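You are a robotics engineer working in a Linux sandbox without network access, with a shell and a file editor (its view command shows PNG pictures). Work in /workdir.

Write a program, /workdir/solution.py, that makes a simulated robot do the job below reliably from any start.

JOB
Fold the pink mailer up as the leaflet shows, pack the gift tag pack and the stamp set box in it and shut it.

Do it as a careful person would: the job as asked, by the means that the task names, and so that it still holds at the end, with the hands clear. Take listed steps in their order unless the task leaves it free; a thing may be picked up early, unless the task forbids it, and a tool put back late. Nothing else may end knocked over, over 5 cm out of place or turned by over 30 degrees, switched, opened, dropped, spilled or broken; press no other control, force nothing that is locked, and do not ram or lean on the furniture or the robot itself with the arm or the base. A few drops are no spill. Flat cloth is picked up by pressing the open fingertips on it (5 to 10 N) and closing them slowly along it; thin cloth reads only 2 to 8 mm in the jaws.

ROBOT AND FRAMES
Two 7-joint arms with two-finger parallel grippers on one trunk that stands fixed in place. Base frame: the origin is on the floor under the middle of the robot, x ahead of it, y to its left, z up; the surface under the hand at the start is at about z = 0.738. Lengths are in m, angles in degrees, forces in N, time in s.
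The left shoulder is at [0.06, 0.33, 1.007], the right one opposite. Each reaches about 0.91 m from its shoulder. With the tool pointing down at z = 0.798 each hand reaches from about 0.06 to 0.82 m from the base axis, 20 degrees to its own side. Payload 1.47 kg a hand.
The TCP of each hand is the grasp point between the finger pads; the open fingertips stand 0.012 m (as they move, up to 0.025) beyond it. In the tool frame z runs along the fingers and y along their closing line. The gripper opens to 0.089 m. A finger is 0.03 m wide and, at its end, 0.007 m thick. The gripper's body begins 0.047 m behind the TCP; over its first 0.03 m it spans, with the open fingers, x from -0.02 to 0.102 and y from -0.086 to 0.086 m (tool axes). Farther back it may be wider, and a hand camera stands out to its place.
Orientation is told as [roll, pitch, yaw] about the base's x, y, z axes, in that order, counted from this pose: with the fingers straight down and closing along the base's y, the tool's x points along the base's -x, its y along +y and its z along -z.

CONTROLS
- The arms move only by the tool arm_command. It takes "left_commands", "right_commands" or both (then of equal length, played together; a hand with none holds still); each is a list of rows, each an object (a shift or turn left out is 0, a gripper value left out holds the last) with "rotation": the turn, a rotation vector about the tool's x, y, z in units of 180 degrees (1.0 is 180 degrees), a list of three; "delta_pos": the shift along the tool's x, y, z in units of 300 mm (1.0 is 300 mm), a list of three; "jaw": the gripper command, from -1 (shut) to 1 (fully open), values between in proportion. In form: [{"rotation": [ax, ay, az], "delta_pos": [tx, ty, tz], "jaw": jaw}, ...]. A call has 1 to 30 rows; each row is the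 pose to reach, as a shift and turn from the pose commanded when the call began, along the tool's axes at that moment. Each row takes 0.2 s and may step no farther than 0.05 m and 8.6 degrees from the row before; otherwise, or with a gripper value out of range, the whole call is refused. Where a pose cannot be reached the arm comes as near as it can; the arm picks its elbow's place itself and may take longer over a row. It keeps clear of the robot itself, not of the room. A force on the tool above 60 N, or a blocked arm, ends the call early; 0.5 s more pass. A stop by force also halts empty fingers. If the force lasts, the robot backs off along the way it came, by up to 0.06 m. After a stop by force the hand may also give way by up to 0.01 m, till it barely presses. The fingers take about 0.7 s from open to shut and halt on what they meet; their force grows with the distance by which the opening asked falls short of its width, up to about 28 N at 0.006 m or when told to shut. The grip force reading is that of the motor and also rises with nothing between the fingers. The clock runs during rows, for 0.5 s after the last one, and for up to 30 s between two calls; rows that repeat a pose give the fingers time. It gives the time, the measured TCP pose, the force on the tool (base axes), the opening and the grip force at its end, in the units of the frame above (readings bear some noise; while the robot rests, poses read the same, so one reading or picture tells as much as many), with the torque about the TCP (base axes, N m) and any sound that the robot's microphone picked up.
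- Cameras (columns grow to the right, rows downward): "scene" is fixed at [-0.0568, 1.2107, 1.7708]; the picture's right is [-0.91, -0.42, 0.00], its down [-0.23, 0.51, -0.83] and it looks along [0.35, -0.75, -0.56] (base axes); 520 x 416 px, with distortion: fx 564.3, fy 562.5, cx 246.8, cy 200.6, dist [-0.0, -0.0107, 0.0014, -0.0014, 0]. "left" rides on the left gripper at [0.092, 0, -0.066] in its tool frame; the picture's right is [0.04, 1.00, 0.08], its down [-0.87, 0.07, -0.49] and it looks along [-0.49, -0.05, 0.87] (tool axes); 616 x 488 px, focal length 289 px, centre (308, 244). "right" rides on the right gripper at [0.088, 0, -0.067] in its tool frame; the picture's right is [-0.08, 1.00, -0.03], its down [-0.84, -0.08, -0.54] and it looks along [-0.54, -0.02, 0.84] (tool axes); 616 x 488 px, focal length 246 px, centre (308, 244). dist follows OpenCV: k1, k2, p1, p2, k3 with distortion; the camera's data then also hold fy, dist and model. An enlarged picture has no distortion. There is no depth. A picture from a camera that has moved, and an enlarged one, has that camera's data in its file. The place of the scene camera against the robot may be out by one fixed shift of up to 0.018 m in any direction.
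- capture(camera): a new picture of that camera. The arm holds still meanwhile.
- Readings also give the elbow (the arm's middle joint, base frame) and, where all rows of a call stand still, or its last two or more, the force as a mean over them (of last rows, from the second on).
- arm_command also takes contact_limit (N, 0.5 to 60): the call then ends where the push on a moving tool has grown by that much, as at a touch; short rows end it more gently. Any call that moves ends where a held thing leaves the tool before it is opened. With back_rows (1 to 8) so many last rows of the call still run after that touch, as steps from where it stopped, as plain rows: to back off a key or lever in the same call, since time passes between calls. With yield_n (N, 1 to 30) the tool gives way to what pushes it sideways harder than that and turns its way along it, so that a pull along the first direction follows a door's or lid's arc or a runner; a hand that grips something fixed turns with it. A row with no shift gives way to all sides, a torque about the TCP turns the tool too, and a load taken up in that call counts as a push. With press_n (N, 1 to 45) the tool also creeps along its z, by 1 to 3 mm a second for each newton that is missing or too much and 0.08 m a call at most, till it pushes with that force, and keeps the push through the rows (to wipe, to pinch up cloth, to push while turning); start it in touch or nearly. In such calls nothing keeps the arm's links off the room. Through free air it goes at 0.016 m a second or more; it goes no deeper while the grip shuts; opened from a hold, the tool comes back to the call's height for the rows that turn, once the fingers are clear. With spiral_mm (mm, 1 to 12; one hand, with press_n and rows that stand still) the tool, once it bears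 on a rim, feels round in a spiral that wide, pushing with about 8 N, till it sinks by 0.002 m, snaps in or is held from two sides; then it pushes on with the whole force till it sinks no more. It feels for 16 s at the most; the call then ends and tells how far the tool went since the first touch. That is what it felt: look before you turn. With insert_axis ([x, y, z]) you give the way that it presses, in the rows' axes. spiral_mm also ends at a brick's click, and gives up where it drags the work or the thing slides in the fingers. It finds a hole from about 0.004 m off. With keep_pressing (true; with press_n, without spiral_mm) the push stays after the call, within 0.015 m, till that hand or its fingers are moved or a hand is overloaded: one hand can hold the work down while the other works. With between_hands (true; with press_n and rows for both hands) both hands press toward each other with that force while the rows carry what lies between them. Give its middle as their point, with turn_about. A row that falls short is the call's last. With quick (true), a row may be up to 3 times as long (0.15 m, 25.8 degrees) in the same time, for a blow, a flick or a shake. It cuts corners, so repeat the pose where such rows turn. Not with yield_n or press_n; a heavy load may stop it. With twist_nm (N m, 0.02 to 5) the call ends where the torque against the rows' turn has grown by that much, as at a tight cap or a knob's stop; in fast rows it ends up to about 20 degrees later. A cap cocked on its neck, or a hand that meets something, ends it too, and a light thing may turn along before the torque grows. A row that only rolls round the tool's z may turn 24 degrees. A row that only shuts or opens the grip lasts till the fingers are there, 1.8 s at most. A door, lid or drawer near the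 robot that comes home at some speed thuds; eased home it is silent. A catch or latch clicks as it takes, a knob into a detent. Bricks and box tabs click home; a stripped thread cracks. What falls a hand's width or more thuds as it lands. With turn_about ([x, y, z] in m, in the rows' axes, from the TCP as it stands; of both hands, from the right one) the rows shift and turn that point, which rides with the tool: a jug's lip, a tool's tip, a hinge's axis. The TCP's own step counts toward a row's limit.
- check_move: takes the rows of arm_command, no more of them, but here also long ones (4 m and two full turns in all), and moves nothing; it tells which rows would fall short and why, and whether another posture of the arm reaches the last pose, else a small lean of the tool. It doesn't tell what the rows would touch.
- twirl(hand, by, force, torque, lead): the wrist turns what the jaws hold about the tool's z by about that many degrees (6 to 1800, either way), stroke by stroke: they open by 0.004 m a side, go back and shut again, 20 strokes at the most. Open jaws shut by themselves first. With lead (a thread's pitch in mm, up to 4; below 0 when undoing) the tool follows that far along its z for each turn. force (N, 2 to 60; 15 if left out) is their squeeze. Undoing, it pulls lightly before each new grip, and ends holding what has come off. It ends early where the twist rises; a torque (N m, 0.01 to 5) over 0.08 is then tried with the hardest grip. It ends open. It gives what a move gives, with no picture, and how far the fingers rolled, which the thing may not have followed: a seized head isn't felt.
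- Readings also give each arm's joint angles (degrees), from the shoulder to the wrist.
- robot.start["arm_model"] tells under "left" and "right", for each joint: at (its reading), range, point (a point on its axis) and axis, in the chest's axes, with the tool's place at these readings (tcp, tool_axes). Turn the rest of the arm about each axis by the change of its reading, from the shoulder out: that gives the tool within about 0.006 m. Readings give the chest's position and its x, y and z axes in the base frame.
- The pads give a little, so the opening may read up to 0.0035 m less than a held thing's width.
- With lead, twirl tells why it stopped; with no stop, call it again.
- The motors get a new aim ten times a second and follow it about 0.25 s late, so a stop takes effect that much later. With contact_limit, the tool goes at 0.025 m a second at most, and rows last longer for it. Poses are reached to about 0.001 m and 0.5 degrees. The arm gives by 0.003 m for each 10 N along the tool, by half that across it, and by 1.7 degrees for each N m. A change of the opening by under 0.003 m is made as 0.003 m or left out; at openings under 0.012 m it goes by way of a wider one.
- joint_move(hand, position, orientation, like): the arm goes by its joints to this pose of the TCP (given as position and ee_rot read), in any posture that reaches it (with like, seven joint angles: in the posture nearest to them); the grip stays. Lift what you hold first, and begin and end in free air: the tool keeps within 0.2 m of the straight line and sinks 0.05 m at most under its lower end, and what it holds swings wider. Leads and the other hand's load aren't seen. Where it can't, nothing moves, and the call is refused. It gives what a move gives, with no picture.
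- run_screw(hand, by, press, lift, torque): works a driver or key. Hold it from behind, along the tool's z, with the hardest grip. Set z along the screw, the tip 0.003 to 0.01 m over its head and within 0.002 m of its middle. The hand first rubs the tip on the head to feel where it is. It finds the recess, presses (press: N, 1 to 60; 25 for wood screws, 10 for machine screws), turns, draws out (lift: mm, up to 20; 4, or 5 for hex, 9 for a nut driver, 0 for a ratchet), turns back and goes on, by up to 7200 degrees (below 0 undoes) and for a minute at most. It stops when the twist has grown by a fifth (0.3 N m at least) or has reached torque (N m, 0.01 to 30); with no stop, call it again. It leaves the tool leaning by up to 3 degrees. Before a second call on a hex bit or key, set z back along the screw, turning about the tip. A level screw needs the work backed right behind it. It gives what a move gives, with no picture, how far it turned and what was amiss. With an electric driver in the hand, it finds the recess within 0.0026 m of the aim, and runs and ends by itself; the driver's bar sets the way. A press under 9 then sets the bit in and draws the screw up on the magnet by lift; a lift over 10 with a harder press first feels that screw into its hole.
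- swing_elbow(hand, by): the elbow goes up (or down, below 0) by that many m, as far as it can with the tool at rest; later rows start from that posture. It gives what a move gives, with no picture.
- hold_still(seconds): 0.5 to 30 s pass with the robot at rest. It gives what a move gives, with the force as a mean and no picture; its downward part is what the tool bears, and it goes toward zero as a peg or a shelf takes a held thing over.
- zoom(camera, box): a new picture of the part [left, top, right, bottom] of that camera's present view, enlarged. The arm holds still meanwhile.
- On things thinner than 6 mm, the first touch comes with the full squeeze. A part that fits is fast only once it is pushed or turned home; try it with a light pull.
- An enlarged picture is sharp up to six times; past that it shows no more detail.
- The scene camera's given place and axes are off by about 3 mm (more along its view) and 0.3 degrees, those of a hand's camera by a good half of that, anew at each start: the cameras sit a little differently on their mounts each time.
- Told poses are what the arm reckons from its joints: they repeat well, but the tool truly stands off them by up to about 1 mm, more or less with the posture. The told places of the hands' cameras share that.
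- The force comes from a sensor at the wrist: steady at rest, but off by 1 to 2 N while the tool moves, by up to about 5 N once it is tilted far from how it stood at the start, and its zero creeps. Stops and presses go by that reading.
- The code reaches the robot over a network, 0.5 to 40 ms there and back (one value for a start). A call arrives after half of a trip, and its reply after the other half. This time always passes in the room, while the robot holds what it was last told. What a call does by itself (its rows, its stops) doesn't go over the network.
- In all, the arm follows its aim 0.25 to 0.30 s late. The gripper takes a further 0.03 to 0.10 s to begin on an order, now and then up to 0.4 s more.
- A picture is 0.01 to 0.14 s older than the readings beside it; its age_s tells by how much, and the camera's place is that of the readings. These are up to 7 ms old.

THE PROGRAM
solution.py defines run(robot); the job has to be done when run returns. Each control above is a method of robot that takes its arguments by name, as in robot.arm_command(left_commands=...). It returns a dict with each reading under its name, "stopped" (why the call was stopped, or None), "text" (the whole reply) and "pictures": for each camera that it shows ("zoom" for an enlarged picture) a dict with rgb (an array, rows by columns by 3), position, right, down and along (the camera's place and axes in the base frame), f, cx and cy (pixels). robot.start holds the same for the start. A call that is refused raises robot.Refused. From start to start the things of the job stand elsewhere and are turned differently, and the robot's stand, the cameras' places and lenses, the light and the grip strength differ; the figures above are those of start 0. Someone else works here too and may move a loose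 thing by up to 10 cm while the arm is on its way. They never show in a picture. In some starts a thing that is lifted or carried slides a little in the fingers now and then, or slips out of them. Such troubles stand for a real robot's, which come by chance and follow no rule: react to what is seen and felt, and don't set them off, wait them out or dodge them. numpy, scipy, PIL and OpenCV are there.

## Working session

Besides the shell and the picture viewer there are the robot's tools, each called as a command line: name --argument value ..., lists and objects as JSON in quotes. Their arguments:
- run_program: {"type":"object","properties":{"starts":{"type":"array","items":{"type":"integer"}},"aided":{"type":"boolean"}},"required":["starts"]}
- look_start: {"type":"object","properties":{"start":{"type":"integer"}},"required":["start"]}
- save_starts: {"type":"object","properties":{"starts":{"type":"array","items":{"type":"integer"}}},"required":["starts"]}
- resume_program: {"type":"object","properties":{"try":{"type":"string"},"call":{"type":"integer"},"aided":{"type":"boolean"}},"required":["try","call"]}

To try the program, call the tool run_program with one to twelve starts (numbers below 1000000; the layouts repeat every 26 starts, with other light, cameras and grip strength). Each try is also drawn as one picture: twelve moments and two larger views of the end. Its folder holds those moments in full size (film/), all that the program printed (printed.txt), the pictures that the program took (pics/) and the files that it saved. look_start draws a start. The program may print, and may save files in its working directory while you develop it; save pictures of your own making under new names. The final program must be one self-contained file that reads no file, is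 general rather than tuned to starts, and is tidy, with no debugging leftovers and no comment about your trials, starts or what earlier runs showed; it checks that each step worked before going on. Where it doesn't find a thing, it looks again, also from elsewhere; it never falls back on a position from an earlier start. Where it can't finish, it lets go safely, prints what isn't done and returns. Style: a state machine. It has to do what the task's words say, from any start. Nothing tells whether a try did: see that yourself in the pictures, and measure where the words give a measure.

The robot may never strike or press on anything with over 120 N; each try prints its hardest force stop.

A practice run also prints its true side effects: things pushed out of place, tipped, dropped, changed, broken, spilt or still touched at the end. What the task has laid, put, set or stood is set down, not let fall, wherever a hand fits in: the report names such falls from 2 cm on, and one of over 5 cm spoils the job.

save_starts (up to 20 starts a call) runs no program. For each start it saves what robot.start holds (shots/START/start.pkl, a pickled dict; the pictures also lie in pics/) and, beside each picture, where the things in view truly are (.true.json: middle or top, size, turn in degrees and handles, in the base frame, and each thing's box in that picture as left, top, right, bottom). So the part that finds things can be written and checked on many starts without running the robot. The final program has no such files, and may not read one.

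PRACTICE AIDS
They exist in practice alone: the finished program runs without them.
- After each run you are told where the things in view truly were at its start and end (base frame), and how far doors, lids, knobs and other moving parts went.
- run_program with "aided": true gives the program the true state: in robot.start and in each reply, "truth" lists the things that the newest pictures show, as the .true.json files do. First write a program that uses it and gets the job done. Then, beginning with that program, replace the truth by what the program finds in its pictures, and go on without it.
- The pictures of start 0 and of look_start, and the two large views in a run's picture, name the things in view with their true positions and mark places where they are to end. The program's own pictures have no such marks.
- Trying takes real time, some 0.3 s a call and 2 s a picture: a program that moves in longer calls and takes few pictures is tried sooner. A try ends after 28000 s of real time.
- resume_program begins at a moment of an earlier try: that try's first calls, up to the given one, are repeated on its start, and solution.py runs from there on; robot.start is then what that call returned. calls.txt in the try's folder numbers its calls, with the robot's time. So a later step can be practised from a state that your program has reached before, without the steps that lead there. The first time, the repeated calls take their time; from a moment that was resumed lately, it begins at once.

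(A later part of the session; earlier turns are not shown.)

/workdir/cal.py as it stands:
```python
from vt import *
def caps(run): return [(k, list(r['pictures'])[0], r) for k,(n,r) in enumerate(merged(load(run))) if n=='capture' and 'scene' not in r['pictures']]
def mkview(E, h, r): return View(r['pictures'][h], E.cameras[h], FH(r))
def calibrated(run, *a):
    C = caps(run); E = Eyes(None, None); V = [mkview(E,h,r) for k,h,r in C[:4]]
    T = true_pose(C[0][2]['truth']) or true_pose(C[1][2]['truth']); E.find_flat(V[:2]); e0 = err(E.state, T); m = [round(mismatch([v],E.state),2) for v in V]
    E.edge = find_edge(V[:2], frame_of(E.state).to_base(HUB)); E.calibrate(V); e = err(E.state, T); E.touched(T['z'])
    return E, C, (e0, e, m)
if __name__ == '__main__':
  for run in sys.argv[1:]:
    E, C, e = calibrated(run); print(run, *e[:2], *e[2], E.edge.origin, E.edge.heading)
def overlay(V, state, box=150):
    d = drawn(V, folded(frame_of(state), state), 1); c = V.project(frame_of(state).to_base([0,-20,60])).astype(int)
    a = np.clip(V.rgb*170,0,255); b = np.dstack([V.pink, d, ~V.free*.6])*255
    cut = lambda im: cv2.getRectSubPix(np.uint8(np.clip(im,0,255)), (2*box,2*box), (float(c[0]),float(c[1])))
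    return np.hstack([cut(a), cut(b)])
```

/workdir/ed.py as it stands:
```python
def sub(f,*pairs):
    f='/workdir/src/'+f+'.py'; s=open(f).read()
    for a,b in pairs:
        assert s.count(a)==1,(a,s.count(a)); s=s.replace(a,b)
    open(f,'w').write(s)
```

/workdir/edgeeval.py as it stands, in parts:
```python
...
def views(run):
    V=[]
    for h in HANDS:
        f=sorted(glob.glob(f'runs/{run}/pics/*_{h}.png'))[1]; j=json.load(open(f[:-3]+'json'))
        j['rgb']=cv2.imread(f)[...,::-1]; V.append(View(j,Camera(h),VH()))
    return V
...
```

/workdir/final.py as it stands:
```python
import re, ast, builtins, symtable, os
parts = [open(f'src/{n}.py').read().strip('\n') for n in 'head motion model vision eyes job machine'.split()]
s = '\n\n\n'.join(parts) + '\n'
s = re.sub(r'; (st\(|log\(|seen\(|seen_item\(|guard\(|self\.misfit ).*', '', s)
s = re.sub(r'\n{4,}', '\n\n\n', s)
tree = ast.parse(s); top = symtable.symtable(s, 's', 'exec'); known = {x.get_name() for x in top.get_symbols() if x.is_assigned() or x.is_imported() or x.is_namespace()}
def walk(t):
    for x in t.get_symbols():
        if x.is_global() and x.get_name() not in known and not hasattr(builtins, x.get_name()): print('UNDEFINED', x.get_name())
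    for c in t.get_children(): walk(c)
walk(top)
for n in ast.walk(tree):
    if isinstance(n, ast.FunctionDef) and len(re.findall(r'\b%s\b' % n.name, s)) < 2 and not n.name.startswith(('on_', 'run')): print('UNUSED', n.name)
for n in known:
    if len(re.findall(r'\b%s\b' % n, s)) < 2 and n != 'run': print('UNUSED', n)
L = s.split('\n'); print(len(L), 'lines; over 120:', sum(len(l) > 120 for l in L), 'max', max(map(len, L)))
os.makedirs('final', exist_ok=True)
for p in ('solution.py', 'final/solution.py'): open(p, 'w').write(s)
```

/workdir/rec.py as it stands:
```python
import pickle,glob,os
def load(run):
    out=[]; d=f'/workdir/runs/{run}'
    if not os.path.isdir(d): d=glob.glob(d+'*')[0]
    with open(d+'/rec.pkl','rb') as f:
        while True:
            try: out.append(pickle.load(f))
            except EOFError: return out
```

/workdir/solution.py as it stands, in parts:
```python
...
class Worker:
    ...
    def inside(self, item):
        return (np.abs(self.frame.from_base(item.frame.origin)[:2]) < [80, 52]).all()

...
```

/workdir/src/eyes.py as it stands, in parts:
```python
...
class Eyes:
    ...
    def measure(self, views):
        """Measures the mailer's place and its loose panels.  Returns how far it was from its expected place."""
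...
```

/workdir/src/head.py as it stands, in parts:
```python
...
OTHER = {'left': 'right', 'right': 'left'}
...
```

```bash
cd /workdir && timeout 550 python3 replay.py 081_start82 239 201 2>&1 | tail -5; ls -t pics | head -3
```

```text
  File "<string>", line 1453, in run
  File "<string>", line 1415, in on_pack
  File "<string>", line 1236, in pack
  File "<string>", line 1466, in li
KeyError: 'gift tag pack'
m.png
m2.png
m1.png
```

```bash
cd /workdir && python3 sheet.py 081_start82 201,239 2 1 2>&1 | tail -3; sed -n 1,30p sheet.py
```

```text
import sys, cv2, numpy as np
from rec import load
def sheet(ims, cols, path='pics/m.png', scale=1):
    ims = [cv2.resize(i, None, fx=scale, fy=scale, interpolation=cv2.INTER_AREA) for i in ims]; h, w = ims[0].shape[:2]; ims = [cv2.resize(i, (w, h)) for i in ims]
    ims += [ims[0] * 0] * (-len(ims) % cols)
    cv2.imwrite(path, np.vstack([np.hstack(ims[i:i + cols]) for i in range(0, len(ims), cols)])[..., ::-1])
def label(im, t): im = np.ascontiguousarray(im).copy(); cv2.putText(im, t, (8, 34), 0, 1.1, (255, 255, 0), 3); return im
if __name__ == '__main__':
    R = load(sys.argv[1]); caps = [i for i, (n, r) in enumerate(R) if n == 'capture']
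    if len(sys.argv) < 3: print(' '.join('%d%s' % (i, list(R[i][1]['pictures'])[0][0]) for i in caps)); sys.exit()
    sheet([label(p['rgb'], '%d%s' % (i, c[0])) for i in eval(sys.argv[2]) for c, p in R[i][1]['pictures'].items()], int(sys.argv[3]), scale=float(sys.argv[4]))
```

View /workdir/pics/m.png

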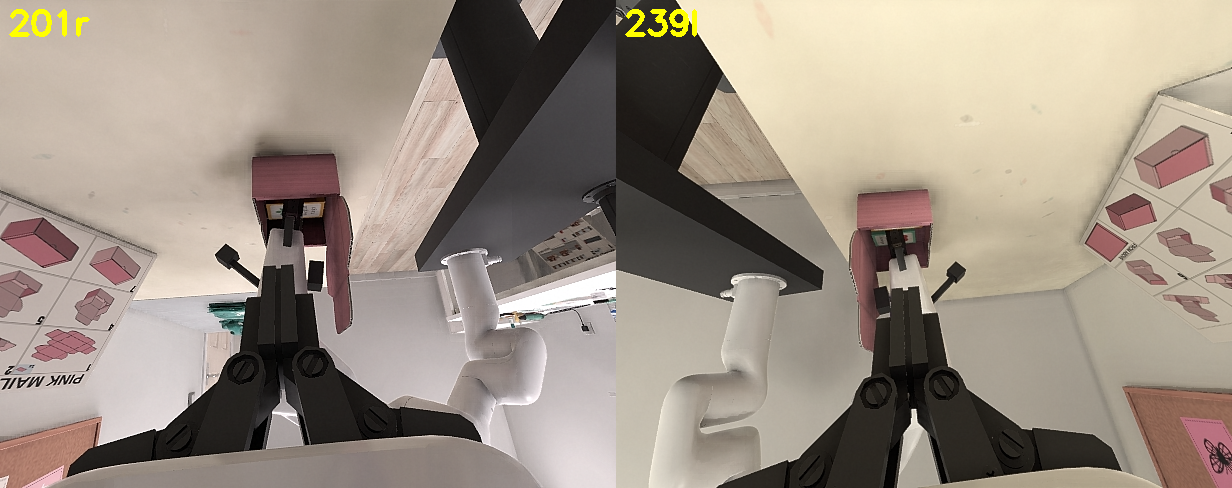

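```bash
cd /workdir && python3 - <<'EOF'
from ed import sub
sub('job',("""        self.eyes.measure(self.eyes.views([OTHER[hand]]))
        self.eyes.filled = True""","""        if not self.inside(item):
            self.eyes.measure(self.eyes.views([OTHER[hand]]))
        self.eyes.filled = True"""))
EOF
grep -n -A12 "def pack" src/job.py | cut -c1-200
```

```text
471:    def pack(self, name):
472-        self.leave_front_wall()
473-        hand, item = self.take(name)
474-        held = self.hands.pose[hand]
475-        way = -1 if any(u * SIDE[hand] > 0 for u in self.packed.values()) else 1
476-        if not self.inside(item):
477-            self.eyes.measure(self.eyes.views([OTHER[hand]]))
478-        self.eyes.filled = True
479-
480-        def put(height, slid=0):
481-            return self.frame.pose(hand, way * (58 - item.width / 2), item.length / 2 - 48 - slid, GRIP_HEIGHT + height,
482-                                   180, out=-6 * way, near=-9, jaw=held.jaw)
483-        self.hands.move({hand: [held.but(Z * 80), self.past_the_wing(put(82, -9), held), put(82, -9), put(77), put(77)],
```

```bash
cd /workdir && python3 final.py && cp solution.py final/solution_082.py
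```

```text
UNDEFINED z
UNDEFINED jaw
UNDEFINED near
1409 lines; over 120: 0 max 120
```

run_program --starts '[84,85,86,89,90,91,92,93,94,95,96,97]'

```text
start 84: the program ran to its end; ended at 435 s after 289 calls; force stops 0; side effects: none; picture: runs/082_start84/film.png
truly, at the start (base frame, m): pink mailer middle [0.48, 0.185, 0.739], turned -28.0 degrees; gift tag pack middle [0.38, 0.506, 0.746], turned 77.0 degrees; pink mailer inside top [0.482, 0.188, 0.741], turned -28.0 degrees; stamp set box middle [0.528, -0.074, 0.746], turned -127.0 degrees; pink mailer left lid wing middle [0.472, 0.379, 0.739], turned to 0.0 degrees (shut 90.0, open 0.0); pink mailer left back ear middle [0.424, 0.309, 0.739], turned to 0.0 degrees (shut 90.0, open 0.0); pink mailer tuck flap middle [0.596, 0.402, 0.739], turned to -0.0 degrees (shut 90.0, open 0.0); pink mailer lid middle [0.559, 0.332, 0.739], turned to -0.0 degrees (shut 90.0, open 0.0); pink mailer right front ear middle [0.537, 0.06, 0.739], turned to -0.0 degrees (shut 90.0, open 0.0); pink mailer front wall middle [0.44, 0.11, 0.739], turned to 0.0 degrees (shut 90.0, open 0.0); pink mailer back wall middle [0.52, 0.259, 0.739], turned to -0.0 degrees (shut 90.0, open 0.0); pink mailer left wall top middle [0.345, 0.257, 0.739], turned to 0.0 degrees (shut 90.0, open 0.0); pink mailer left outer wall middle [0.375, 0.241, 0.739], turned to -0.0 degrees (shut 90.0, open 0.0); pink mailer left inner wall middle [0.316, 0.272, 0.739], turned to 0.0 degrees (shut 90.0, open 0.0); pink mailer right outer wall middle [0.585, 0.128, 0.739], turned to -0.0 degrees (shut 90.0, open 0.0); pink mailer right wall top middle [0.615, 0.113, 0.739], turned to 0.0 degrees (shut 90.0, open 0.0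)
truly, at the end (base frame, m): pink mailer right wall top middle [0.436, 0.296, 0.8], turned to 89.9 degrees (shut 90.0, open 0.0); pink mailer left wall top middle [0.478, 0.13, 0.8], turned to 89.2 degrees (shut 90.0, open 0.0); pink mailer right lid wing middle [0.437, 0.285, 0.775], turned to 95.3 degrees (shut 90.0, open 0.0); pink mailer left lid wing middle [0.474, 0.14, 0.775], turned to 94.1 degrees (shut 90.0, open 0.0); pink mailer right outer wall middle [0.435, 0.299, 0.77], turned to 89.5 degrees (shut 90.0, open 0.0); pink mailer left outer wall middle [0.478, 0.127, 0.77], turned to 89.5 degrees (shut 90.0, open 0.0); pink mailer right inner wall middle [0.436, 0.292, 0.77], turned to 89.4 degrees (shut 90.0, open 0.0); pink mailer left inner wall middle [0.477, 0.134, 0.77], turned to 90.1 degrees (shut 90.0, open 0.0); pink mailer lid middle [0.456, 0.213, 0.798], turned to 91.3 degrees (shut 90.0, open 0.0); pink mailer front wall middle [0.509, 0.226, 0.769], turned to 89.2 degrees (shut 90.0, open 0.0); pink mailer back wall middle [0.405, 0.2, 0.77], turned to 91.2 degrees (shut 90.0, open 0.0); mailer leaflet middle [0.815, 0.357, 0.87], turned -81.0 degrees
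truly, parts that move: pink mailer left lid wing turns from 90 (shut) to 0 (open) degrees: 0 at the start, 0 to 163.5 on the way, 94.1 at the end; pink mailer left back ear turns from 90 (shut) to 0 (open) degrees: 0 at the start, -44.2 to 149.2 on the way, 89.5 at the end; pink mailer tuck flap turns from 90 (shut) to 0 (open) degrees: -0 at the start, -0 to 121.5 on the way, 88.3 at the end; pink mailer lid turns from 90 (shut) to 0 (open) degrees: -0 at the start, -3.2 to 91.3 on the way, 91.3 at the end; pink mailer right front ear turns from 90 (shut) to 0 (open) degrees: -0 at the start, -30.4 to 151.3 on the way, 89.5 at the end; pink mailer front wall turns from 90 (shut) to 0 (open) degrees: 0 at the start, 0 to 147.6 on the way, 89.2 at the end; pink mailer back wall turns from 90 (shut) to 0 (open) degrees: -0 at the start, -0 to 152.2 on the way, 91.2 at the end; pink mailer left wall top turns from 90 (shut) to 0 (open) degrees: 0 at the start, 0 to 99.2 on the way, 89.2 at the end
The mailer is folded, packed and shut.

start 85: the program ran to its end; ended at 393 s after 264 calls; force stops 0; side effects: none; picture: runs/082_start85/film.png
truly, at the start (base frame, m): pink mailer middle [0.512, 0.016, 0.751], turned -84.0 degrees; gift tag pack middle [0.59, 0.325, 0.758], turned 155.0 degrees; pink mailer inside top [0.516, 0.016, 0.752], turned -84.0 degrees; stamp set box middle [0.516, -0.27, 0.757], turned 103.0 degrees; pink mailer right front ear middle [0.441, -0.101, 0.751], turned to -0.0 degrees (shut 90.0, open 0.0); pink mailer right wall top middle [0.528, -0.136, 0.751], turned to 0.0 degrees (shut 90.0, open 0.0); pink mailer right outer wall middle [0.524, -0.103, 0.751], turned to -0.0 degrees (shut 90.0, open 0.0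); pink mailer right inner wall middle [0.531, -0.169, 0.751], turned to 0.0 degrees (shut 90.0, open 0.0); pink mailer front wall middle [0.428, 0.007, 0.751], turned to 0.0 degrees (shut 90.0, open 0.0); pink mailer left inner wall middle [0.493, 0.201, 0.751], turned to 0.0 degrees (shut 90.0, open 0.0); pink mailer left wall top middle [0.497, 0.168, 0.751], turned to 0.0 degrees (shut 90.0, open 0.0); pink mailer left outer wall middle [0.5, 0.134, 0.751], turned to -0.0 degrees (shut 90.0, open 0.0); pink mailer left front ear middle [0.418, 0.115, 0.751], turned to -0.0 degrees (shut 90.0, open 0.0); pink mailer right back ear middle [0.606, -0.084, 0.751], turned to 0.0 degrees (shut 90.0, open 0.0); pink mailer left back ear middle [0.584, 0.132, 0.751], turned to 0.0 degrees (shut 90.0, open 0.0); pink mailer back wall middle [0.596, 0.024, 0.751], turned to -0.0 degrees (shut 90.0, open 0.0)
truly, at the end (base frame, m): pink mailer left wall top middle [0.506, -0.065, 0.812], turned to 93.1 degrees (shut 90.0, open 0.0); pink mailer right wall top middle [0.501, 0.105, 0.812], turned to 87.5 degrees (shut 90.0, open 0.0); pink mailer left lid wing middle [0.505, -0.056, 0.787], turned to 93.5 degrees (shut 90.0, open 0.0); pink mailer left outer wall middle [0.506, -0.069, 0.782], turned to 89.6 degrees (shut 90.0, open 0.0); pink mailer right lid wing middle [0.501, 0.095, 0.787], turned to 93.1 degrees (shut 90.0, open 0.0); pink mailer right outer wall middle [0.501, 0.108, 0.782], turned to 89.5 degrees (shut 90.0, open 0.0); pink mailer left inner wall middle [0.506, -0.062, 0.781], turned to 86.2 degrees (shut 90.0, open 0.0); pink mailer right inner wall middle [0.501, 0.101, 0.782], turned to 91.9 degrees (shut 90.0, open 0.0); pink mailer lid middle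 [0.503, 0.02, 0.809], turned to 91.4 degrees (shut 90.0, open 0.0); pink mailer front wall middle [0.558, 0.021, 0.781], turned to 89.3 degrees (shut 90.0, open 0.0); pink mailer back wall middle [0.45, 0.018, 0.781], turned to 91.1 degrees (shut 90.0, open 0.0); mailer leaflet middle [0.916, 0.092, 0.882], turned -90.0 degrees; pen pot middle [0.54, 0.571, 0.801], turned 28.0 degrees; water mister middle [0.789, 0.485, 0.862], turned 87.0 degrees
truly, parts that move: pink mailer right front ear turns from 90 (shut) to 0 (open) degrees: -0 at the start, -25.1 to 152.1 on the way, 89.5 at the end; pink mailer right wall top turns from 90 (shut) to 0 (open) degrees: 0 at the start, -0.4 to 95.7 on the way, 87.5 at the end; pink mailer right outer wall turns from 90 (shut) to 0 (open) degrees: -0 at the start, -0 to 90.4 on the way, 89.5 at the end; pink mailer right inner wall turns from 90 (shut) to 0 (open) degrees: 0 at the start, 0 to 101.6 on the way, 91.9 at the end; pink mailer front wall turns from 90 (shut) to 0 (open) degrees: 0 at the start, 0 to 145.5 on the way, 89.3 at the end; pink mailer left inner wall turns from 90 (shut) to 0 (open) degrees: 0 at the start, 0 to 101.5 on the way, 86.2 at the end; pink mailer left wall top turns from 90 (shut) to 0 (open) degrees: 0 at the start, 0 to 99.2 on the way, 93.1 at the end; pink mailer left outer wall turns from 90 (shut) to 0 (open) degrees: -0 at the start, -0 to 90.4 on the way, 89.6 at the end
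The mailer is folded, packed and shut.

start 86: the program ran to its end; ended at 414 s after 302 calls; force stops 0; side effects: none; picture: runs/082_start86/film.png
truly, at the start (base frame, m): pink mailer middle [0.6, 0.195, 0.736], turned 168.0 degrees; gift tag pack middle [0.516, 0.436, 0.743], turned -143.0 degrees; pink mailer inside top [0.599, 0.192, 0.738], turned 168.0 degrees; stamp set box middle [0.684, -0.16, 0.743], turned 4.0 degrees; pink mailer right inner wall middle [0.417, 0.233, 0.736], turned to 0.0 degrees (shut 90.0, open 0.0); pink mailer right wall top middle [0.45, 0.226, 0.736], turned to 0.0 degrees (shut 90.0, open 0.0); pink mailer right outer wall middle [0.483, 0.219, 0.736], turned to -0.0 degrees (shut 90.0, open 0.0); pink mailer right front ear middle [0.51, 0.299, 0.736], turned to -0.0 degrees (shut 90.0, open 0.0); pink mailer right back ear middle [0.476, 0.136, 0.736], turned to 0.0 degrees (shut 90.0, open 0.0); pink mailer front wall middle [0.616, 0.278, 0.736], turned to 0.0 degrees (shut 90.0, open 0.0); pink mailer right lid wing middle [0.468, 0.051, 0.736], turned to 0.0 degrees (shut 90.0, open 0.0); pink mailer back wall middle [0.583, 0.113, 0.736], turned to -0.0 degrees (shut 90.0, open 0.0)
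truly, at the end (base frame, m): pink mailer middle [0.486, 0.134, 0.736], turned 99.0 degrees; gift tag pack middle [0.472, 0.168, 0.746], turned -80.0 degrees; pink mailer inside top [0.482, 0.133, 0.738], turned 99.0 degrees; stamp set box middle [0.763, -0.163, 0.743], turned -1.0 degrees; pink mailer right lid wing middle [0.416, 0.223, 0.85], turned to 1.3 degrees (shut 90.0, open 0.0); pink mailer tuck flap middle [0.433, 0.125, 0.929], turned to 1.1 degrees (shut 90.0, open 0.0); pink mailer right wall top middle [0.472, 0.218, 0.797], turned to 92.9 degrees (shut 90.0, open 0.0); pink mailer lid middle [0.432, 0.125, 0.85], turned to 0.7 degrees (shut 90.0, open 0.0); pen pot middle [0.758, -0.33, 0.787], turned -117.0 degrees; pink mailer right outer wall middle [0.471, 0.221, 0.767], turned to 89.6 degrees (shut 90.0, open 0.0); pink mailer front wall middle [0.54, 0.143, 0.766], turned to 89.3 degrees (shut 90.0, open 0.0); pink mailer left wall top middle [0.5, 0.05, 0.797], turned to 90.1 degrees (shut 90.0, open 0.0); pink mailer left lid wing middle [0.449, 0.027, 0.85], turned to 1.2 degrees (shut 90.0, open 0.0); pink mailer back wall middle [0.433, 0.125, 0.767], turned to 89.4 degrees (shut 90.0, open 0.0); pink mailer left front ear middle [0.53, 0.055, 0.765], turned to 89.5 degrees (shut 90.0, open 0.0); pink mailer left outer wall middle [0.501, 0.046, 0.767], turned to 89.5 degrees (shut 90.0, open 0.0)
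truly, parts that move: pink mailer right inner wall turns from 90 (shut) to 0 (open) degrees: 0 at the start, 0 to 102.4 on the way, 86.4 at the end; pink mailer right wall top turns from 90 (shut) to 0 (open) degrees: 0 at the start, 0 to 94.8 on the way, 92.9 at the end; pink mailer right outer wall turns from 90 (shut) to 0 (open) degrees: -0 at the start, -0 to 90.4 on the way, 89.6 at the end; pink mailer right front ear turns from 90 (shut) to 0 (open) degrees: -0 at the start, -31.6 to 152 on the way, 89.5 at the end; pink mailer right back ear turns from 90 (shut) to 0 (open) degrees: 0 at the start, -35.8 to 146.4 on the way, 89.5 at the end; pink mailer front wall turns from 90 (shut) to 0 (open) degrees: 0 at the start, 0 to 147.9 on the way, 89.3 at the end; pink mailer right lid wing turns from 90 (shut) to 0 (open) degrees: 0 at the start, 0 to 1.3 on the way, 1.3 at the end; pink mailer back wall turns from 90 (shut) to 0 (open) degrees: -0 at the start, -0 to 150.2 on the way, 89.4 at the end
While packing the items: the right hand fell short of its place
While packing the items: the right hand fell short of its place
While packing the items: the right hand fell short of its place
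While packing the items: the right hand fell short of its place
While packing the items: the right hand fell short of its place
While packing the items: the right hand fell short of its place
Not done: packing the items, folding the tuck flap and the wings, shutting the lid

start 89: the program ran to its end; ended at 552 s after 376 calls; force stops 0; side effects: none; picture: runs/082_start89/film.png
truly, at the start (base frame, m): pink mailer middle [0.546, -0.199, 0.738], turned -44.0 degrees; gift tag pack middle [0.494, -0.499, 0.746], turned 72.0 degrees; pink mailer inside top [0.549, -0.196, 0.74], turned -44.0 degrees; stamp set box middle [0.61, 0.163, 0.745], turned -146.0 degrees; plastic cup middle [0.333, -0.584, 0.787], turned 140.0 degrees; pink mailer left lid wing middle [0.591, -0.009, 0.738], turned to 0.0 degrees (shut 90.0, open 0.0); pink mailer left back ear middle [0.526, -0.063, 0.738], turned to 0.0 degrees (shut 90.0, open 0.0); pink mailer left wall top middle [0.436, -0.092, 0.738], turned to 0.0 degrees (shut 90.0, open 0.0); pink mailer left outer wall middle [0.461, -0.116, 0.738], turned to -0.0 degrees (shut 90.0, open 0.0); pink mailer left inner wall middle [0.412, -0.069, 0.738], turned to 0.0 degrees (shut 90.0, open 0.0); pink mailer lid middle [0.662, -0.078, 0.738], turned to -0.0 degrees (shut 90.0, open 0.0); pink mailer back wall middle [0.605, -0.138, 0.738], turned to -0.0 degrees (shut 90.0, open 0.0); pink mailer tuck flap middle [0.717, -0.021, 0.738], turned to -0.0 degrees (shut 90.0, open 0.0); pink mailer left front ear middle [0.41, -0.183, 0.738], turned to -0.0 degrees (shut 90.0, open 0.0); pink mailer right lid wing middle [0.734, -0.147, 0.738], turned to 0.0 degrees (shut 90.0, open 0.0); pink mailer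 right back ear middle [0.682, -0.214, 0.738], turned to 0.0 degrees (shut 90.0, open 0.0)
truly, at the end (base frame, m): pink mailer right wall top middle [0.506, -0.058, 0.799], turned to 91.4 degrees (shut 90.0, open 0.0); pink mailer left wall top middle [0.47, -0.224, 0.8], turned to 90.1 degrees (shut 90.0, open 0.0); pink mailer right lid wing middle [0.503, -0.067, 0.775], turned to 93.5 degrees (shut 90.0, open 0.0); pink mailer right outer wall middle [0.507, -0.054, 0.769], turned to 89.6 degrees (shut 90.0, open 0.0); pink mailer left lid wing middle [0.471, -0.215, 0.775], turned to 92.8 degrees (shut 90.0, open 0.0); pink mailer right inner wall middle [0.506, -0.061, 0.769], turned to 87.9 degrees (shut 90.0, open 0.0); pink mailer left outer wall middle [0.469, -0.227, 0.769], turned to 89.5 degrees (shut 90.0, open 0.0); pink mailer left inner wall middle [0.471, -0.22, 0.77], turned to 89.3 degrees (shut 90.0, open 0.0); pink mailer lid middle [0.488, -0.141, 0.797], turned to 91.3 degrees (shut 90.0, open 0.0); pink mailer front wall middle [0.541, -0.153, 0.769], turned to 89.2 degrees (shut 90.0, open 0.0); pink mailer back wall middle [0.436, -0.129, 0.769], turned to 91.2 degrees (shut 90.0, open 0.0); plastic cup middle [0.333, -0.584, 0.787], turned 140.0 degrees; water mister middle [0.698, 0.339, 0.849], turned -132.0 degrees
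truly, parts that move: pink mailer left lid wing turns from 90 (shut) to 0 (open) degrees: 0 at the start, 0 to 162.6 on the way, 92.8 at the end; pink mailer left back ear turns from 90 (shut) to 0 (open) degrees: 0 at the start, -47.9 to 150.1 on the way, 89.5 at the end; pink mailer left wall top turns from 90 (shut) to 0 (open) degrees: 0 at the start, 0 to 99.1 on the way, 90.1 at the end; pink mailer left outer wall turns from 90 (shut) to 0 (open) degrees: -0 at the start, -0 to 90.4 on the way, 89.5 at the end; pink mailer left inner wall turns from 90 (shut) to 0 (open) degrees: 0 at the start, 0 to 107.2 on the way, 89.3 at the end; pink mailer lid turns from 90 (shut) to 0 (open) degrees: -0 at the start, -3.1 to 91.3 on the way, 91.3 at the end; pink mailer back wall turns from 90 (shut) to 0 (open) degrees: -0 at the start, -0 to 153.2 on the way, 91.2 at the end; pink mailer tuck flap turns from 90 (shut) to 0 (open) degrees: -0 at the start, -0 to 120.9 on the way, 88.3 at the end
While folding the ears in: the mailer has been moved
While packing the items: the stamp set box is not between the fingers
The mailer is folded, packed and shut.

start 90: the program ran to its end; ended at 420 s after 271 calls; force stops 0; side effects: none; picture: runs/082_start90/film.png
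truly, at the start (base frame, m): pink mailer middle [0.54, -0.027, 0.743], turned -100.0 degrees; gift tag pack middle [0.655, 0.308, 0.751], turned -158.0 degrees; pink mailer inside top [0.544, -0.028, 0.745], turned -100.0 degrees; stamp set box middle [0.516, -0.34, 0.751], turned -18.0 degrees; pink mailer left front ear middle [0.477, 0.095, 0.743], turned to -0.0 degrees (shut 90.0, open 0.0); pink mailer left wall top middle [0.567, 0.123, 0.743], turned to 0.0 degrees (shut 90.0, open 0.0); pink mailer left outer wall middle [0.561, 0.09, 0.743], turned to -0.0 degrees (shut 90.0, open 0.0); pink mailer left inner wall middle [0.573, 0.156, 0.743], turned to 0.0 degrees (shut 90.0, open 0.0); pink mailer front wall middle [0.457, -0.012, 0.743], turned to 0.0 degrees (shut 90.0, open 0.0); pink mailer left back ear middle [0.641, 0.065, 0.743], turned to 0.0 degrees (shut 90.0, open 0.0); pink mailer right front ear middle [0.438, -0.119, 0.743], turned to -0.0 degrees (shut 90.0, open 0.0); pink mailer right inner wall middle [0.506, -0.21, 0.743], turned to 0.0 degrees (shut 90.0, open 0.0); pink mailer right wall top middle [0.512, -0.177, 0.743], turned to 0.0 degrees (shut 90.0, open 0.0); pink mailer right outer wall middle [0.518, -0.144, 0.743], turned to -0.0 degrees (shut 90.0, open 0.0); pink mailer back wall middle [0.623, -0.042, 0.743], turned to -0.0 degrees (shut 90.0, open 0.0); pink mailer right back ear middle [0.602, -0.149, 0.743], turned to 0.0 degrees (shut 90.0, open 0.0)
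truly, at the end (base frame, m): pink mailer middle [0.513, -0.022, 0.743], turned 81.0 degrees; pink mailer right wall top middle [0.525, 0.062, 0.804], turned to 90.8 degrees (shut 90.0, open 0.0); pink mailer left wall top middle [0.5, -0.106, 0.804], turned to 92.8 degrees (shut 90.0, open 0.0); pink mailer right lid wing middle [0.523, 0.053, 0.78], turned to 92.6 degrees (shut 90.0, open 0.0); pink mailer left lid wing middle [0.5, -0.097, 0.78], turned to 92.8 degrees (shut 90.0, open 0.0); pink mailer right outer wall middle [0.526, 0.065, 0.774], turned to 89.5 degrees (shut 90.0, open 0.0); pink mailer left outer wall middle [0.5, -0.11, 0.774], turned to 89.6 degrees (shut 90.0, open 0.0); pink mailer right inner wall middle [0.525, 0.058, 0.774], turned to 88.5 degrees (shut 90.0, open 0.0); pink mailer left inner wall middle [0.501, -0.103, 0.774], turned to 86.6 degrees (shut 90.0, open 0.0); pink mailer lid middle [0.512, -0.022, 0.802], turned to 91.3 degrees (shut 90.0, open 0.0); pink mailer front wall middle [0.566, -0.03, 0.773], turned to 89.2 degrees (shut 90.0, open 0.0); pink mailer back wall middle [0.46, -0.014, 0.774], turned to 91.2 degrees (shut 90.0, open 0.0); plastic cup middle [0.473, -0.523, 0.792], turned -56.0 degrees; glue bottle middle [0.595, 0.501, 0.829], turned 92.0 degrees
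truly, parts that move: pink mailer left front ear turns from 90 (shut) to 0 (open) degrees: -0 at the start, -27.9 to 152.7 on the way, 89.5 at the end; pink mailer left wall top turns from 90 (shut) to 0 (open) degrees: 0 at the start, 0 to 97.7 on the way, 92.8 at the end; pink mailer left outer wall turns from 90 (shut) to 0 (open) degrees: -0 at the start, -0 to 90.4 on the way, 89.6 at the end; pink mailer left inner wall turns from 90 (shut) to 0 (open) degrees: 0 at the start, 0 to 104.2 on the way, 86.6 at the end; pink mailer front wall turns from 90 (shut) to 0 (open) degrees: 0 at the start, 0 to 146.9 on the way, 89.2 at the end; pink mailer left back ear turns from 90 (shut) to 0 (open) degrees: 0 at the start, -34.9 to 146.9 on the way, 89.5 at the end; pink mailer right front ear turns from 90 (shut) to 0 (open) degrees: -0 at the start, -27.9 to 151.7 on the way, 89.5 at the end; pink mailer right inner wall turns from 90 (shut) to 0 (open) degrees: 0 at the start, 0 to 108.3 on the way, 88.5 at the end
The mailer is folded, packed and shut.

start 91: the program ran to its end; ended at 422 s after 276 calls; force stops 0; side effects: none; picture: runs/082_start91/film.png
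truly, at the start (base frame, m): pink mailer middle [0.565, -0.077, 0.733], turned -82.0 degrees; gift tag pack middle [0.64, 0.217, 0.739], turned -145.0 degrees; pink mailer inside top [0.569, -0.076, 0.734], turned -82.0 degrees; stamp set box middle [0.526, -0.403, 0.74], turned -167.0 degrees; pink mailer left front ear middle [0.468, 0.02, 0.733], turned to -0.0 degrees (shut 90.0, open 0.0); pink mailer left inner wall middle [0.54, 0.107, 0.733], turned to 0.0 degrees (shut 90.0, open 0.0); pink mailer left wall top middle [0.545, 0.075, 0.733], turned to 0.0 degrees (shut 90.0, open 0.0); pink mailer left outer wall middle [0.549, 0.041, 0.733], turned to -0.0 degrees (shut 90.0, open 0.0); pink mailer front wall middle [0.482, -0.088, 0.733], turned to 0.0 degrees (shut 90.0, open 0.0); pink mailer left back ear middle [0.633, 0.042, 0.733], turned to 0.0 degrees (shut 90.0, open 0.0); pink mailer right front ear middle [0.498, -0.196, 0.733], turned to -0.0 degrees (shut 90.0, open 0.0); pink mailer back wall middle [0.649, -0.066, 0.733], turned to -0.0 degrees (shut 90.0, open 0.0); pink mailer left lid wing middle [0.718, 0.044, 0.733], turned to 0.0 degrees (shut 90.0, open 0.0); pink mailer right inner wall middle [0.59, -0.261, 0.733], turned to 0.0 degrees (shut 90.0, open 0.0); pink mailer right wall top middle [0.586, -0.228, 0.733], turned to 0.0 degrees (shut 90.0, open 0.0); pink mailer right outer wall middle [0.581, -0.195, 0.733], turned to -0.0 degrees (shut 90.0, open 0.0)
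truly, at the end (base frame, m): pink mailer right wall top middle [0.537, 0.026, 0.794], turned to 89.5 degrees (shut 90.0, open 0.0); pink mailer left wall top middle [0.512, -0.142, 0.794], turned to 90.1 degrees (shut 90.0, open 0.0); pink mailer right lid wing middle [0.534, 0.017, 0.769], turned to 93.7 degrees (shut 90.0, open 0.0); pink mailer right outer wall middle [0.537, 0.03, 0.763], turned to 89.5 degrees (shut 90.0, open 0.0); pink mailer left lid wing middle [0.512, -0.133, 0.769], turned to 93.3 degrees (shut 90.0, open 0.0); pink mailer left outer wall middle [0.511, -0.145, 0.763], turned to 89.5 degrees (shut 90.0, open 0.0); pink mailer right inner wall middle [0.536, 0.023, 0.764], turned to 89.9 degrees (shut 90.0, open 0.0); pink mailer left inner wall middle [0.512, -0.138, 0.764], turned to 89.2 degrees (shut 90.0, open 0.0); pink mailer lid middle [0.524, -0.058, 0.791], turned to 91.3 degrees (shut 90.0, open 0.0); pink mailer front wall middle [0.578, -0.066, 0.763], turned to 89.2 degrees (shut 90.0, open 0.0); pink mailer back wall middle [0.471, -0.05, 0.763], turned to 91.2 degrees (shut 90.0, open 0.0)
truly, parts that move: pink mailer left front ear turns from 90 (shut) to 0 (open) degrees: -0 at the start, -29 to 152.7 on the way, 89.5 at the end; pink mailer left inner wall turns from 90 (shut) to 0 (open) degrees: 0 at the start, 0 to 105.1 on the way, 89.2 at the end; pink mailer left wall top turns from 90 (shut) to 0 (open) degrees: 0 at the start, 0 to 97.4 on the way, 90.1 at the end; pink mailer left outer wall turns from 90 (shut) to 0 (open) degrees: -0 at the start, -0 to 90.4 on the way, 89.5 at the end; pink mailer front wall turns from 90 (shut) to 0 (open) degrees: 0 at the start, 0 to 147.3 on the way, 89.2 at the end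; pink mailer left back ear turns from 90 (shut) to 0 (open) degrees: 0 at the start, -42.7 to 146 on the way, 89.5 at the end; pink mailer right front ear turns from 90 (shut) to 0 (open) degrees: -0 at the start, -29 to 152.2 on the way, 89.5 at the end; pink mailer back wall turns from 90 (shut) to 0 (open) degrees: -0 at the start, -0 to 151.9 on the way, 91.2 at the end
The mailer is folded, packed and shut.

start 92: the program ran to its end; ended at 447 s after 298 calls; force stops 0; side effects: none; picture: runs/082_start92/film.png
truly, at the start (base frame, m): pink mailer middle [0.605, 0.183, 0.743], turned -138.0 degrees; gift tag pack middle [0.537, 0.512, 0.75], turned 53.0 degrees; pink mailer inside top [0.608, 0.18, 0.745], turned -138.0 degrees; stamp set box middle [0.606, -0.103, 0.75], turned 178.0 degrees; pink mailer right inner wall middle [0.467, 0.059, 0.743], turned to 0.0 degrees (shut 90.0, open 0.0); pink mailer right wall top middle [0.492, 0.081, 0.743], turned to 0.0 degrees (shut 90.0, open 0.0); pink mailer right back ear middle [0.58, 0.049, 0.743], turned to 0.0 degrees (shut 90.0, open 0.0); pink mailer right outer wall middle [0.517, 0.104, 0.743], turned to -0.0 degrees (shut 90.0, open 0.0); pink mailer right lid wing middle [0.643, -0.008, 0.743], turned to 0.0 degrees (shut 90.0, open 0.0); pink mailer right front ear middle [0.469, 0.173, 0.743], turned to -0.0 degrees (shut 90.0, open 0.0); pink mailer back wall middle [0.662, 0.12, 0.743], turned to -0.0 degrees (shut 90.0, open 0.0); pink mailer lid middle [0.717, 0.059, 0.743], turned to -0.0 degrees (shut 90.0, open 0.0); pink mailer front wall middle [0.549, 0.246, 0.743], turned to 0.0 degrees (shut 90.0, open 0.0); pink mailer tuck flap middle [0.77, 0.0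, 0.743], turned to -0.0 degrees (shut 90.0, open 0.0); pink mailer left back ear middle [0.742, 0.194, 0.743], turned to 0.0 degrees (shut 90.0, open 0.0); pink mailer left lid wing middle [0.791, 0.125, 0.743], turned to 0.0 degrees (shut 90.0, open 0.0)
truly, at the end (base frame, m): pink mailer left wall top middle [0.522, 0.047, 0.804], turned to 87.4 degrees (shut 90.0, open 0.0); pink mailer right wall top middle [0.498, 0.216, 0.804], turned to 91.4 degrees (shut 90.0, open 0.0); pink mailer left lid wing middle [0.52, 0.057, 0.78], turned to 93.6 degrees (shut 90.0, open 0.0); pink mailer left outer wall middle [0.523, 0.044, 0.774], turned to 89.6 degrees (shut 90.0, open 0.0); pink mailer right lid wing middle [0.499, 0.207, 0.78], turned to 93.5 degrees (shut 90.0, open 0.0); pink mailer right outer wall middle [0.498, 0.22, 0.774], turned to 89.6 degrees (shut 90.0, open 0.0); pink mailer left inner wall middle [0.522, 0.051, 0.775], turned to 91.9 degrees (shut 90.0, open 0.0); pink mailer right inner wall middle [0.499, 0.212, 0.774], turned to 88.0 degrees (shut 90.0, open 0.0); pink mailer lid middle [0.51, 0.132, 0.802], turned to 91.3 degrees (shut 90.0, open 0.0); pink mailer front wall middle [0.564, 0.139, 0.773], turned to 89.2 degrees (shut 90.0, open 0.0); pink mailer back wall middle [0.457, 0.124, 0.774], turned to 91.2 degrees (shut 90.0, open 0.0)
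truly, parts that move: pink mailer right inner wall turns from 90 (shut) to 0 (open) degrees: 0 at the start, 0 to 105.6 on the way, 88 at the end; pink mailer right wall top turns from 90 (shut) to 0 (open) degrees: 0 at the start, 0 to 94.2 on the way, 91.4 at the end; pink mailer right back ear turns from 90 (shut) to 0 (open) degrees: 0 at the start, -29.7 to 146.1 on the way, 89.5 at the end; pink mailer right outer wall turns from 90 (shut) to 0 (open) degrees: -0 at the start, -0 to 90.4 on the way, 89.6 at the end; pink mailer right lid wing turns from 90 (shut) to 0 (open) degrees: 0 at the start, 0 to 165.1 on the way, 93.5 at the end; pink mailer right front ear turns from 90 (shut) to 0 (open) degrees: -0 at the start, -39.2 to 154.6 on the way, 89.5 at the end; pink mailer back wall turns from 90 (shut) to 0 (open) degrees: -0 at the start, -0 to 148.8 on the way, 91.2 at the end; pink mailer lid turns from 90 (shut) to 0 (open) degrees: -0 at the start, -2 to 91.3 on the way, 91.3 at the end
The mailer is folded, packed and shut.

start 93: the program ran to its end; ended at 1176 s after 664 calls; force stops 0; side effects: none; picture: runs/082_start93/film.png
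truly, at the start (base frame, m): pink mailer middle [0.587, 0.094, 0.732], turned -73.0 degrees; gift tag pack middle [0.689, -0.17, 0.74], turned 49.0 degrees; pink mailer inside top [0.591, 0.095, 0.734], turned -73.0 degrees; stamp set box middle [0.581, 0.454, 0.74], turned 68.0 degrees; pink mailer left inner wall middle [0.533, 0.272, 0.732], turned to 0.0 degrees (shut 90.0, open 0.0); pink mailer left wall top middle [0.543, 0.24, 0.732], turned to 0.0 degrees (shut 90.0, open 0.0); pen pot middle [0.398, 0.591, 0.783], turned -39.0 degrees; pink mailer left outer wall middle [0.552, 0.208, 0.732], turned to -0.0 degrees (shut 90.0, open 0.0); pink mailer left front ear middle [0.476, 0.174, 0.732], turned to -0.0 degrees (shut 90.0, open 0.0); pink mailer left back ear middle [0.635, 0.222, 0.732], turned to 0.0 degrees (shut 90.0, open 0.0); water mister middle [0.719, 0.588, 0.843], turned 126.0 degrees; pink mailer left lid wing middle [0.719, 0.238, 0.732], turned to 0.0 degrees (shut 90.0, open 0.0); pink mailer front wall middle [0.506, 0.07, 0.732], turned to 0.0 degrees (shut 90.0, open 0.0); pink mailer back wall middle [0.668, 0.119, 0.732], turned to -0.0 degrees (shut 90.0, open 0.0)
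truly, at the end (base frame, m): pink mailer middle [0.501, 0.134, 0.732], turned 102.0 degrees; gift tag pack middle [0.693, -0.184, 0.74], turned 48.0 degrees; pink mailer inside top [0.497, 0.133, 0.734], turned 102.0 degrees; stamp set box middle [0.581, 0.454, 0.74], turned 68.0 degrees; pink mailer tuck flap middle [0.452, 0.124, 0.925], turned to 0.9 degrees (shut 90.0, open 0.0); pink mailer right lid wing middle [0.43, 0.221, 0.846], turned to 1.0 degrees (shut 90.0, open 0.0); pink mailer right wall top middle [0.484, 0.217, 0.793], turned to 90.9 degrees (shut 90.0, open 0.0); pink mailer lid middle [0.45, 0.123, 0.846], turned to 0.7 degrees (shut 90.0, open 0.0); pink mailer right front ear middle [0.514, 0.224, 0.762], turned to 89.5 degrees (shut 90.0, open 0.0); pink mailer right inner wall middle [0.484, 0.214, 0.763], turned to 88.4 degrees (shut 90.0, open 0.0); pink mailer right outer wall middle [0.483, 0.221, 0.763], turned to 89.5 degrees (shut 90.0, open 0.0); pink mailer left lid wing middle [0.471, 0.026, 0.846], turned to 1.2 degrees (shut 90.0, open 0.0); pink mailer front wall middle [0.554, 0.145, 0.763], turned to 89.1 degrees (shut 90.0, open 0.0); pink mailer back wall middle [0.449, 0.123, 0.763], turned to 90.5 degrees (shut 90.0, open 0.0); pink mailer left wall top middle [0.519, 0.051, 0.794], turned to 89.7 degrees (shut 90.0, open 0.0); pink mailer left front ear middle [0.549, 0.057, 0.762], turned to 89.5 degrees (shut 90.0, open 0.0)
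truly, parts that move: pink mailer left inner wall turns from 90 (shut) to 0 (open) degrees: 0 at the start, 0 to 103.9 on the way, 89.6 at the end; pink mailer left wall top turns from 90 (shut) to 0 (open) degrees: 0 at the start, -0.4 to 99.2 on the way, 89.7 at the end; pink mailer left outer wall turns from 90 (shut) to 0 (open) degrees: -0 at the start, -0.1 to 90.4 on the way, 89.5 at the end; pink mailer left front ear turns from 90 (shut) to 0 (open) degrees: -0 at the start, -35.9 to 152 on the way, 89.5 at the end; pink mailer left back ear turns from 90 (shut) to 0 (open) degrees: 0 at the start, -32.7 to 147.5 on the way, 89.5 at the end; pink mailer left lid wing turns from 90 (shut) to 0 (open) degrees: 0 at the start, 0 to 1.3 on the way, 1.2 at the end; pink mailer front wall turns from 90 (shut) to 0 (open) degrees: 0 at the start, 0 to 148.9 on the way, 89.1 at the end; pink mailer back wall turns from 90 (shut) to 0 (open) degrees: -0 at the start, -0 to 149.5 on the way, 90.5 at the end
While rolling the side walls: row 1 steps farther than a row can; nothing moved
Not done: rolling the side walls, packing the items, folding the tuck flap and the wings, shutting the lid

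start 94: the program ran to its end; ended at 423 s after 288 calls; force stops 0; side effects: none; picture: runs/082_start94/film.png
truly, at the start (base frame, m): pink mailer middle [0.512, 0.082, 0.748], turned 171.0 degrees; gift tag pack middle [0.53, 0.362, 0.756], turned 51.0 degrees; pink mailer inside top [0.512, 0.078, 0.749], turned 171.0 degrees; stamp set box middle [0.521, -0.248, 0.755], turned -133.0 degrees; pink mailer lid middle [0.487, -0.083, 0.748], turned to -0.0 degrees (shut 90.0, open 0.0); pink mailer tuck flap middle [0.475, -0.162, 0.748], turned to -0.0 degrees (shut 90.0, open 0.0); pink mailer right lid wing middle [0.388, -0.069, 0.748], turned to 0.0 degrees (shut 90.0, open 0.0); pink mailer back wall middle [0.499, -0.001, 0.748], turned to -0.0 degrees (shut 90.0, open 0.0); pink mailer right back ear middle [0.392, 0.017, 0.748], turned to 0.0 degrees (shut 90.0, open 0.0); pink mailer left lid wing middle [0.585, -0.099, 0.748], turned to 0.0 degrees (shut 90.0, open 0.0); pink mailer right front ear middle [0.417, 0.181, 0.748], turned to -0.0 degrees (shut 90.0, open 0.0); pink mailer left back ear middle [0.607, -0.016, 0.748], turned to 0.0 degrees (shut 90.0, open 0.0); pink mailer right outer wall middle [0.394, 0.1, 0.748], turned to -0.0 degrees (shut 90.0, open 0.0); pink mailer right wall top middle [0.361, 0.105, 0.748], turned to -0.0 degrees (shut 90.0, open 0.0); pink mailer right inner wall middle [0.328, 0.11, 0.748], turned to -0.0 degrees (shut 90.0, open 0.0); pink mailer front wall middle [0.525, 0.165, 0.748], turned to 0.0 degrees (shut 90.0, open 0.0)
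truly, at the end (base frame, m): pink mailer right wall top middle [0.515, 0.12, 0.809], turned to 88.5 degrees (shut 90.0, open 0.0); pink mailer left wall top middle [0.508, -0.05, 0.809], turned to 87.9 degrees (shut 90.0, open 0.0); pink mailer right lid wing middle [0.514, 0.111, 0.784], turned to 93.6 degrees (shut 90.0, open 0.0); pink mailer left lid wing middle [0.507, -0.04, 0.784], turned to 93.4 degrees (shut 90.0, open 0.0); pink mailer right outer wall middle [0.515, 0.124, 0.779], turned to 89.5 degrees (shut 90.0, open 0.0); pink mailer left outer wall middle [0.507, -0.053, 0.779], turned to 89.5 degrees (shut 90.0, open 0.0); pink mailer right inner wall middle [0.515, 0.116, 0.779], turned to 90.8 degrees (shut 90.0, open 0.0); pink mailer left inner wall middle [0.508, -0.046, 0.779], turned to 91.4 degrees (shut 90.0, open 0.0); pink mailer lid middle [0.511, 0.035, 0.807], turned to 91.3 degrees (shut 90.0, open 0.0); pink mailer front wall middle [0.566, 0.033, 0.778], turned to 89.2 degrees (shut 90.0, open 0.0); pink mailer back wall middle [0.458, 0.038, 0.779], turned to 91.2 degrees (shut 90.0, open 0.0); glue bottle middle [0.822, -0.382, 0.834], turned -87.0 degrees
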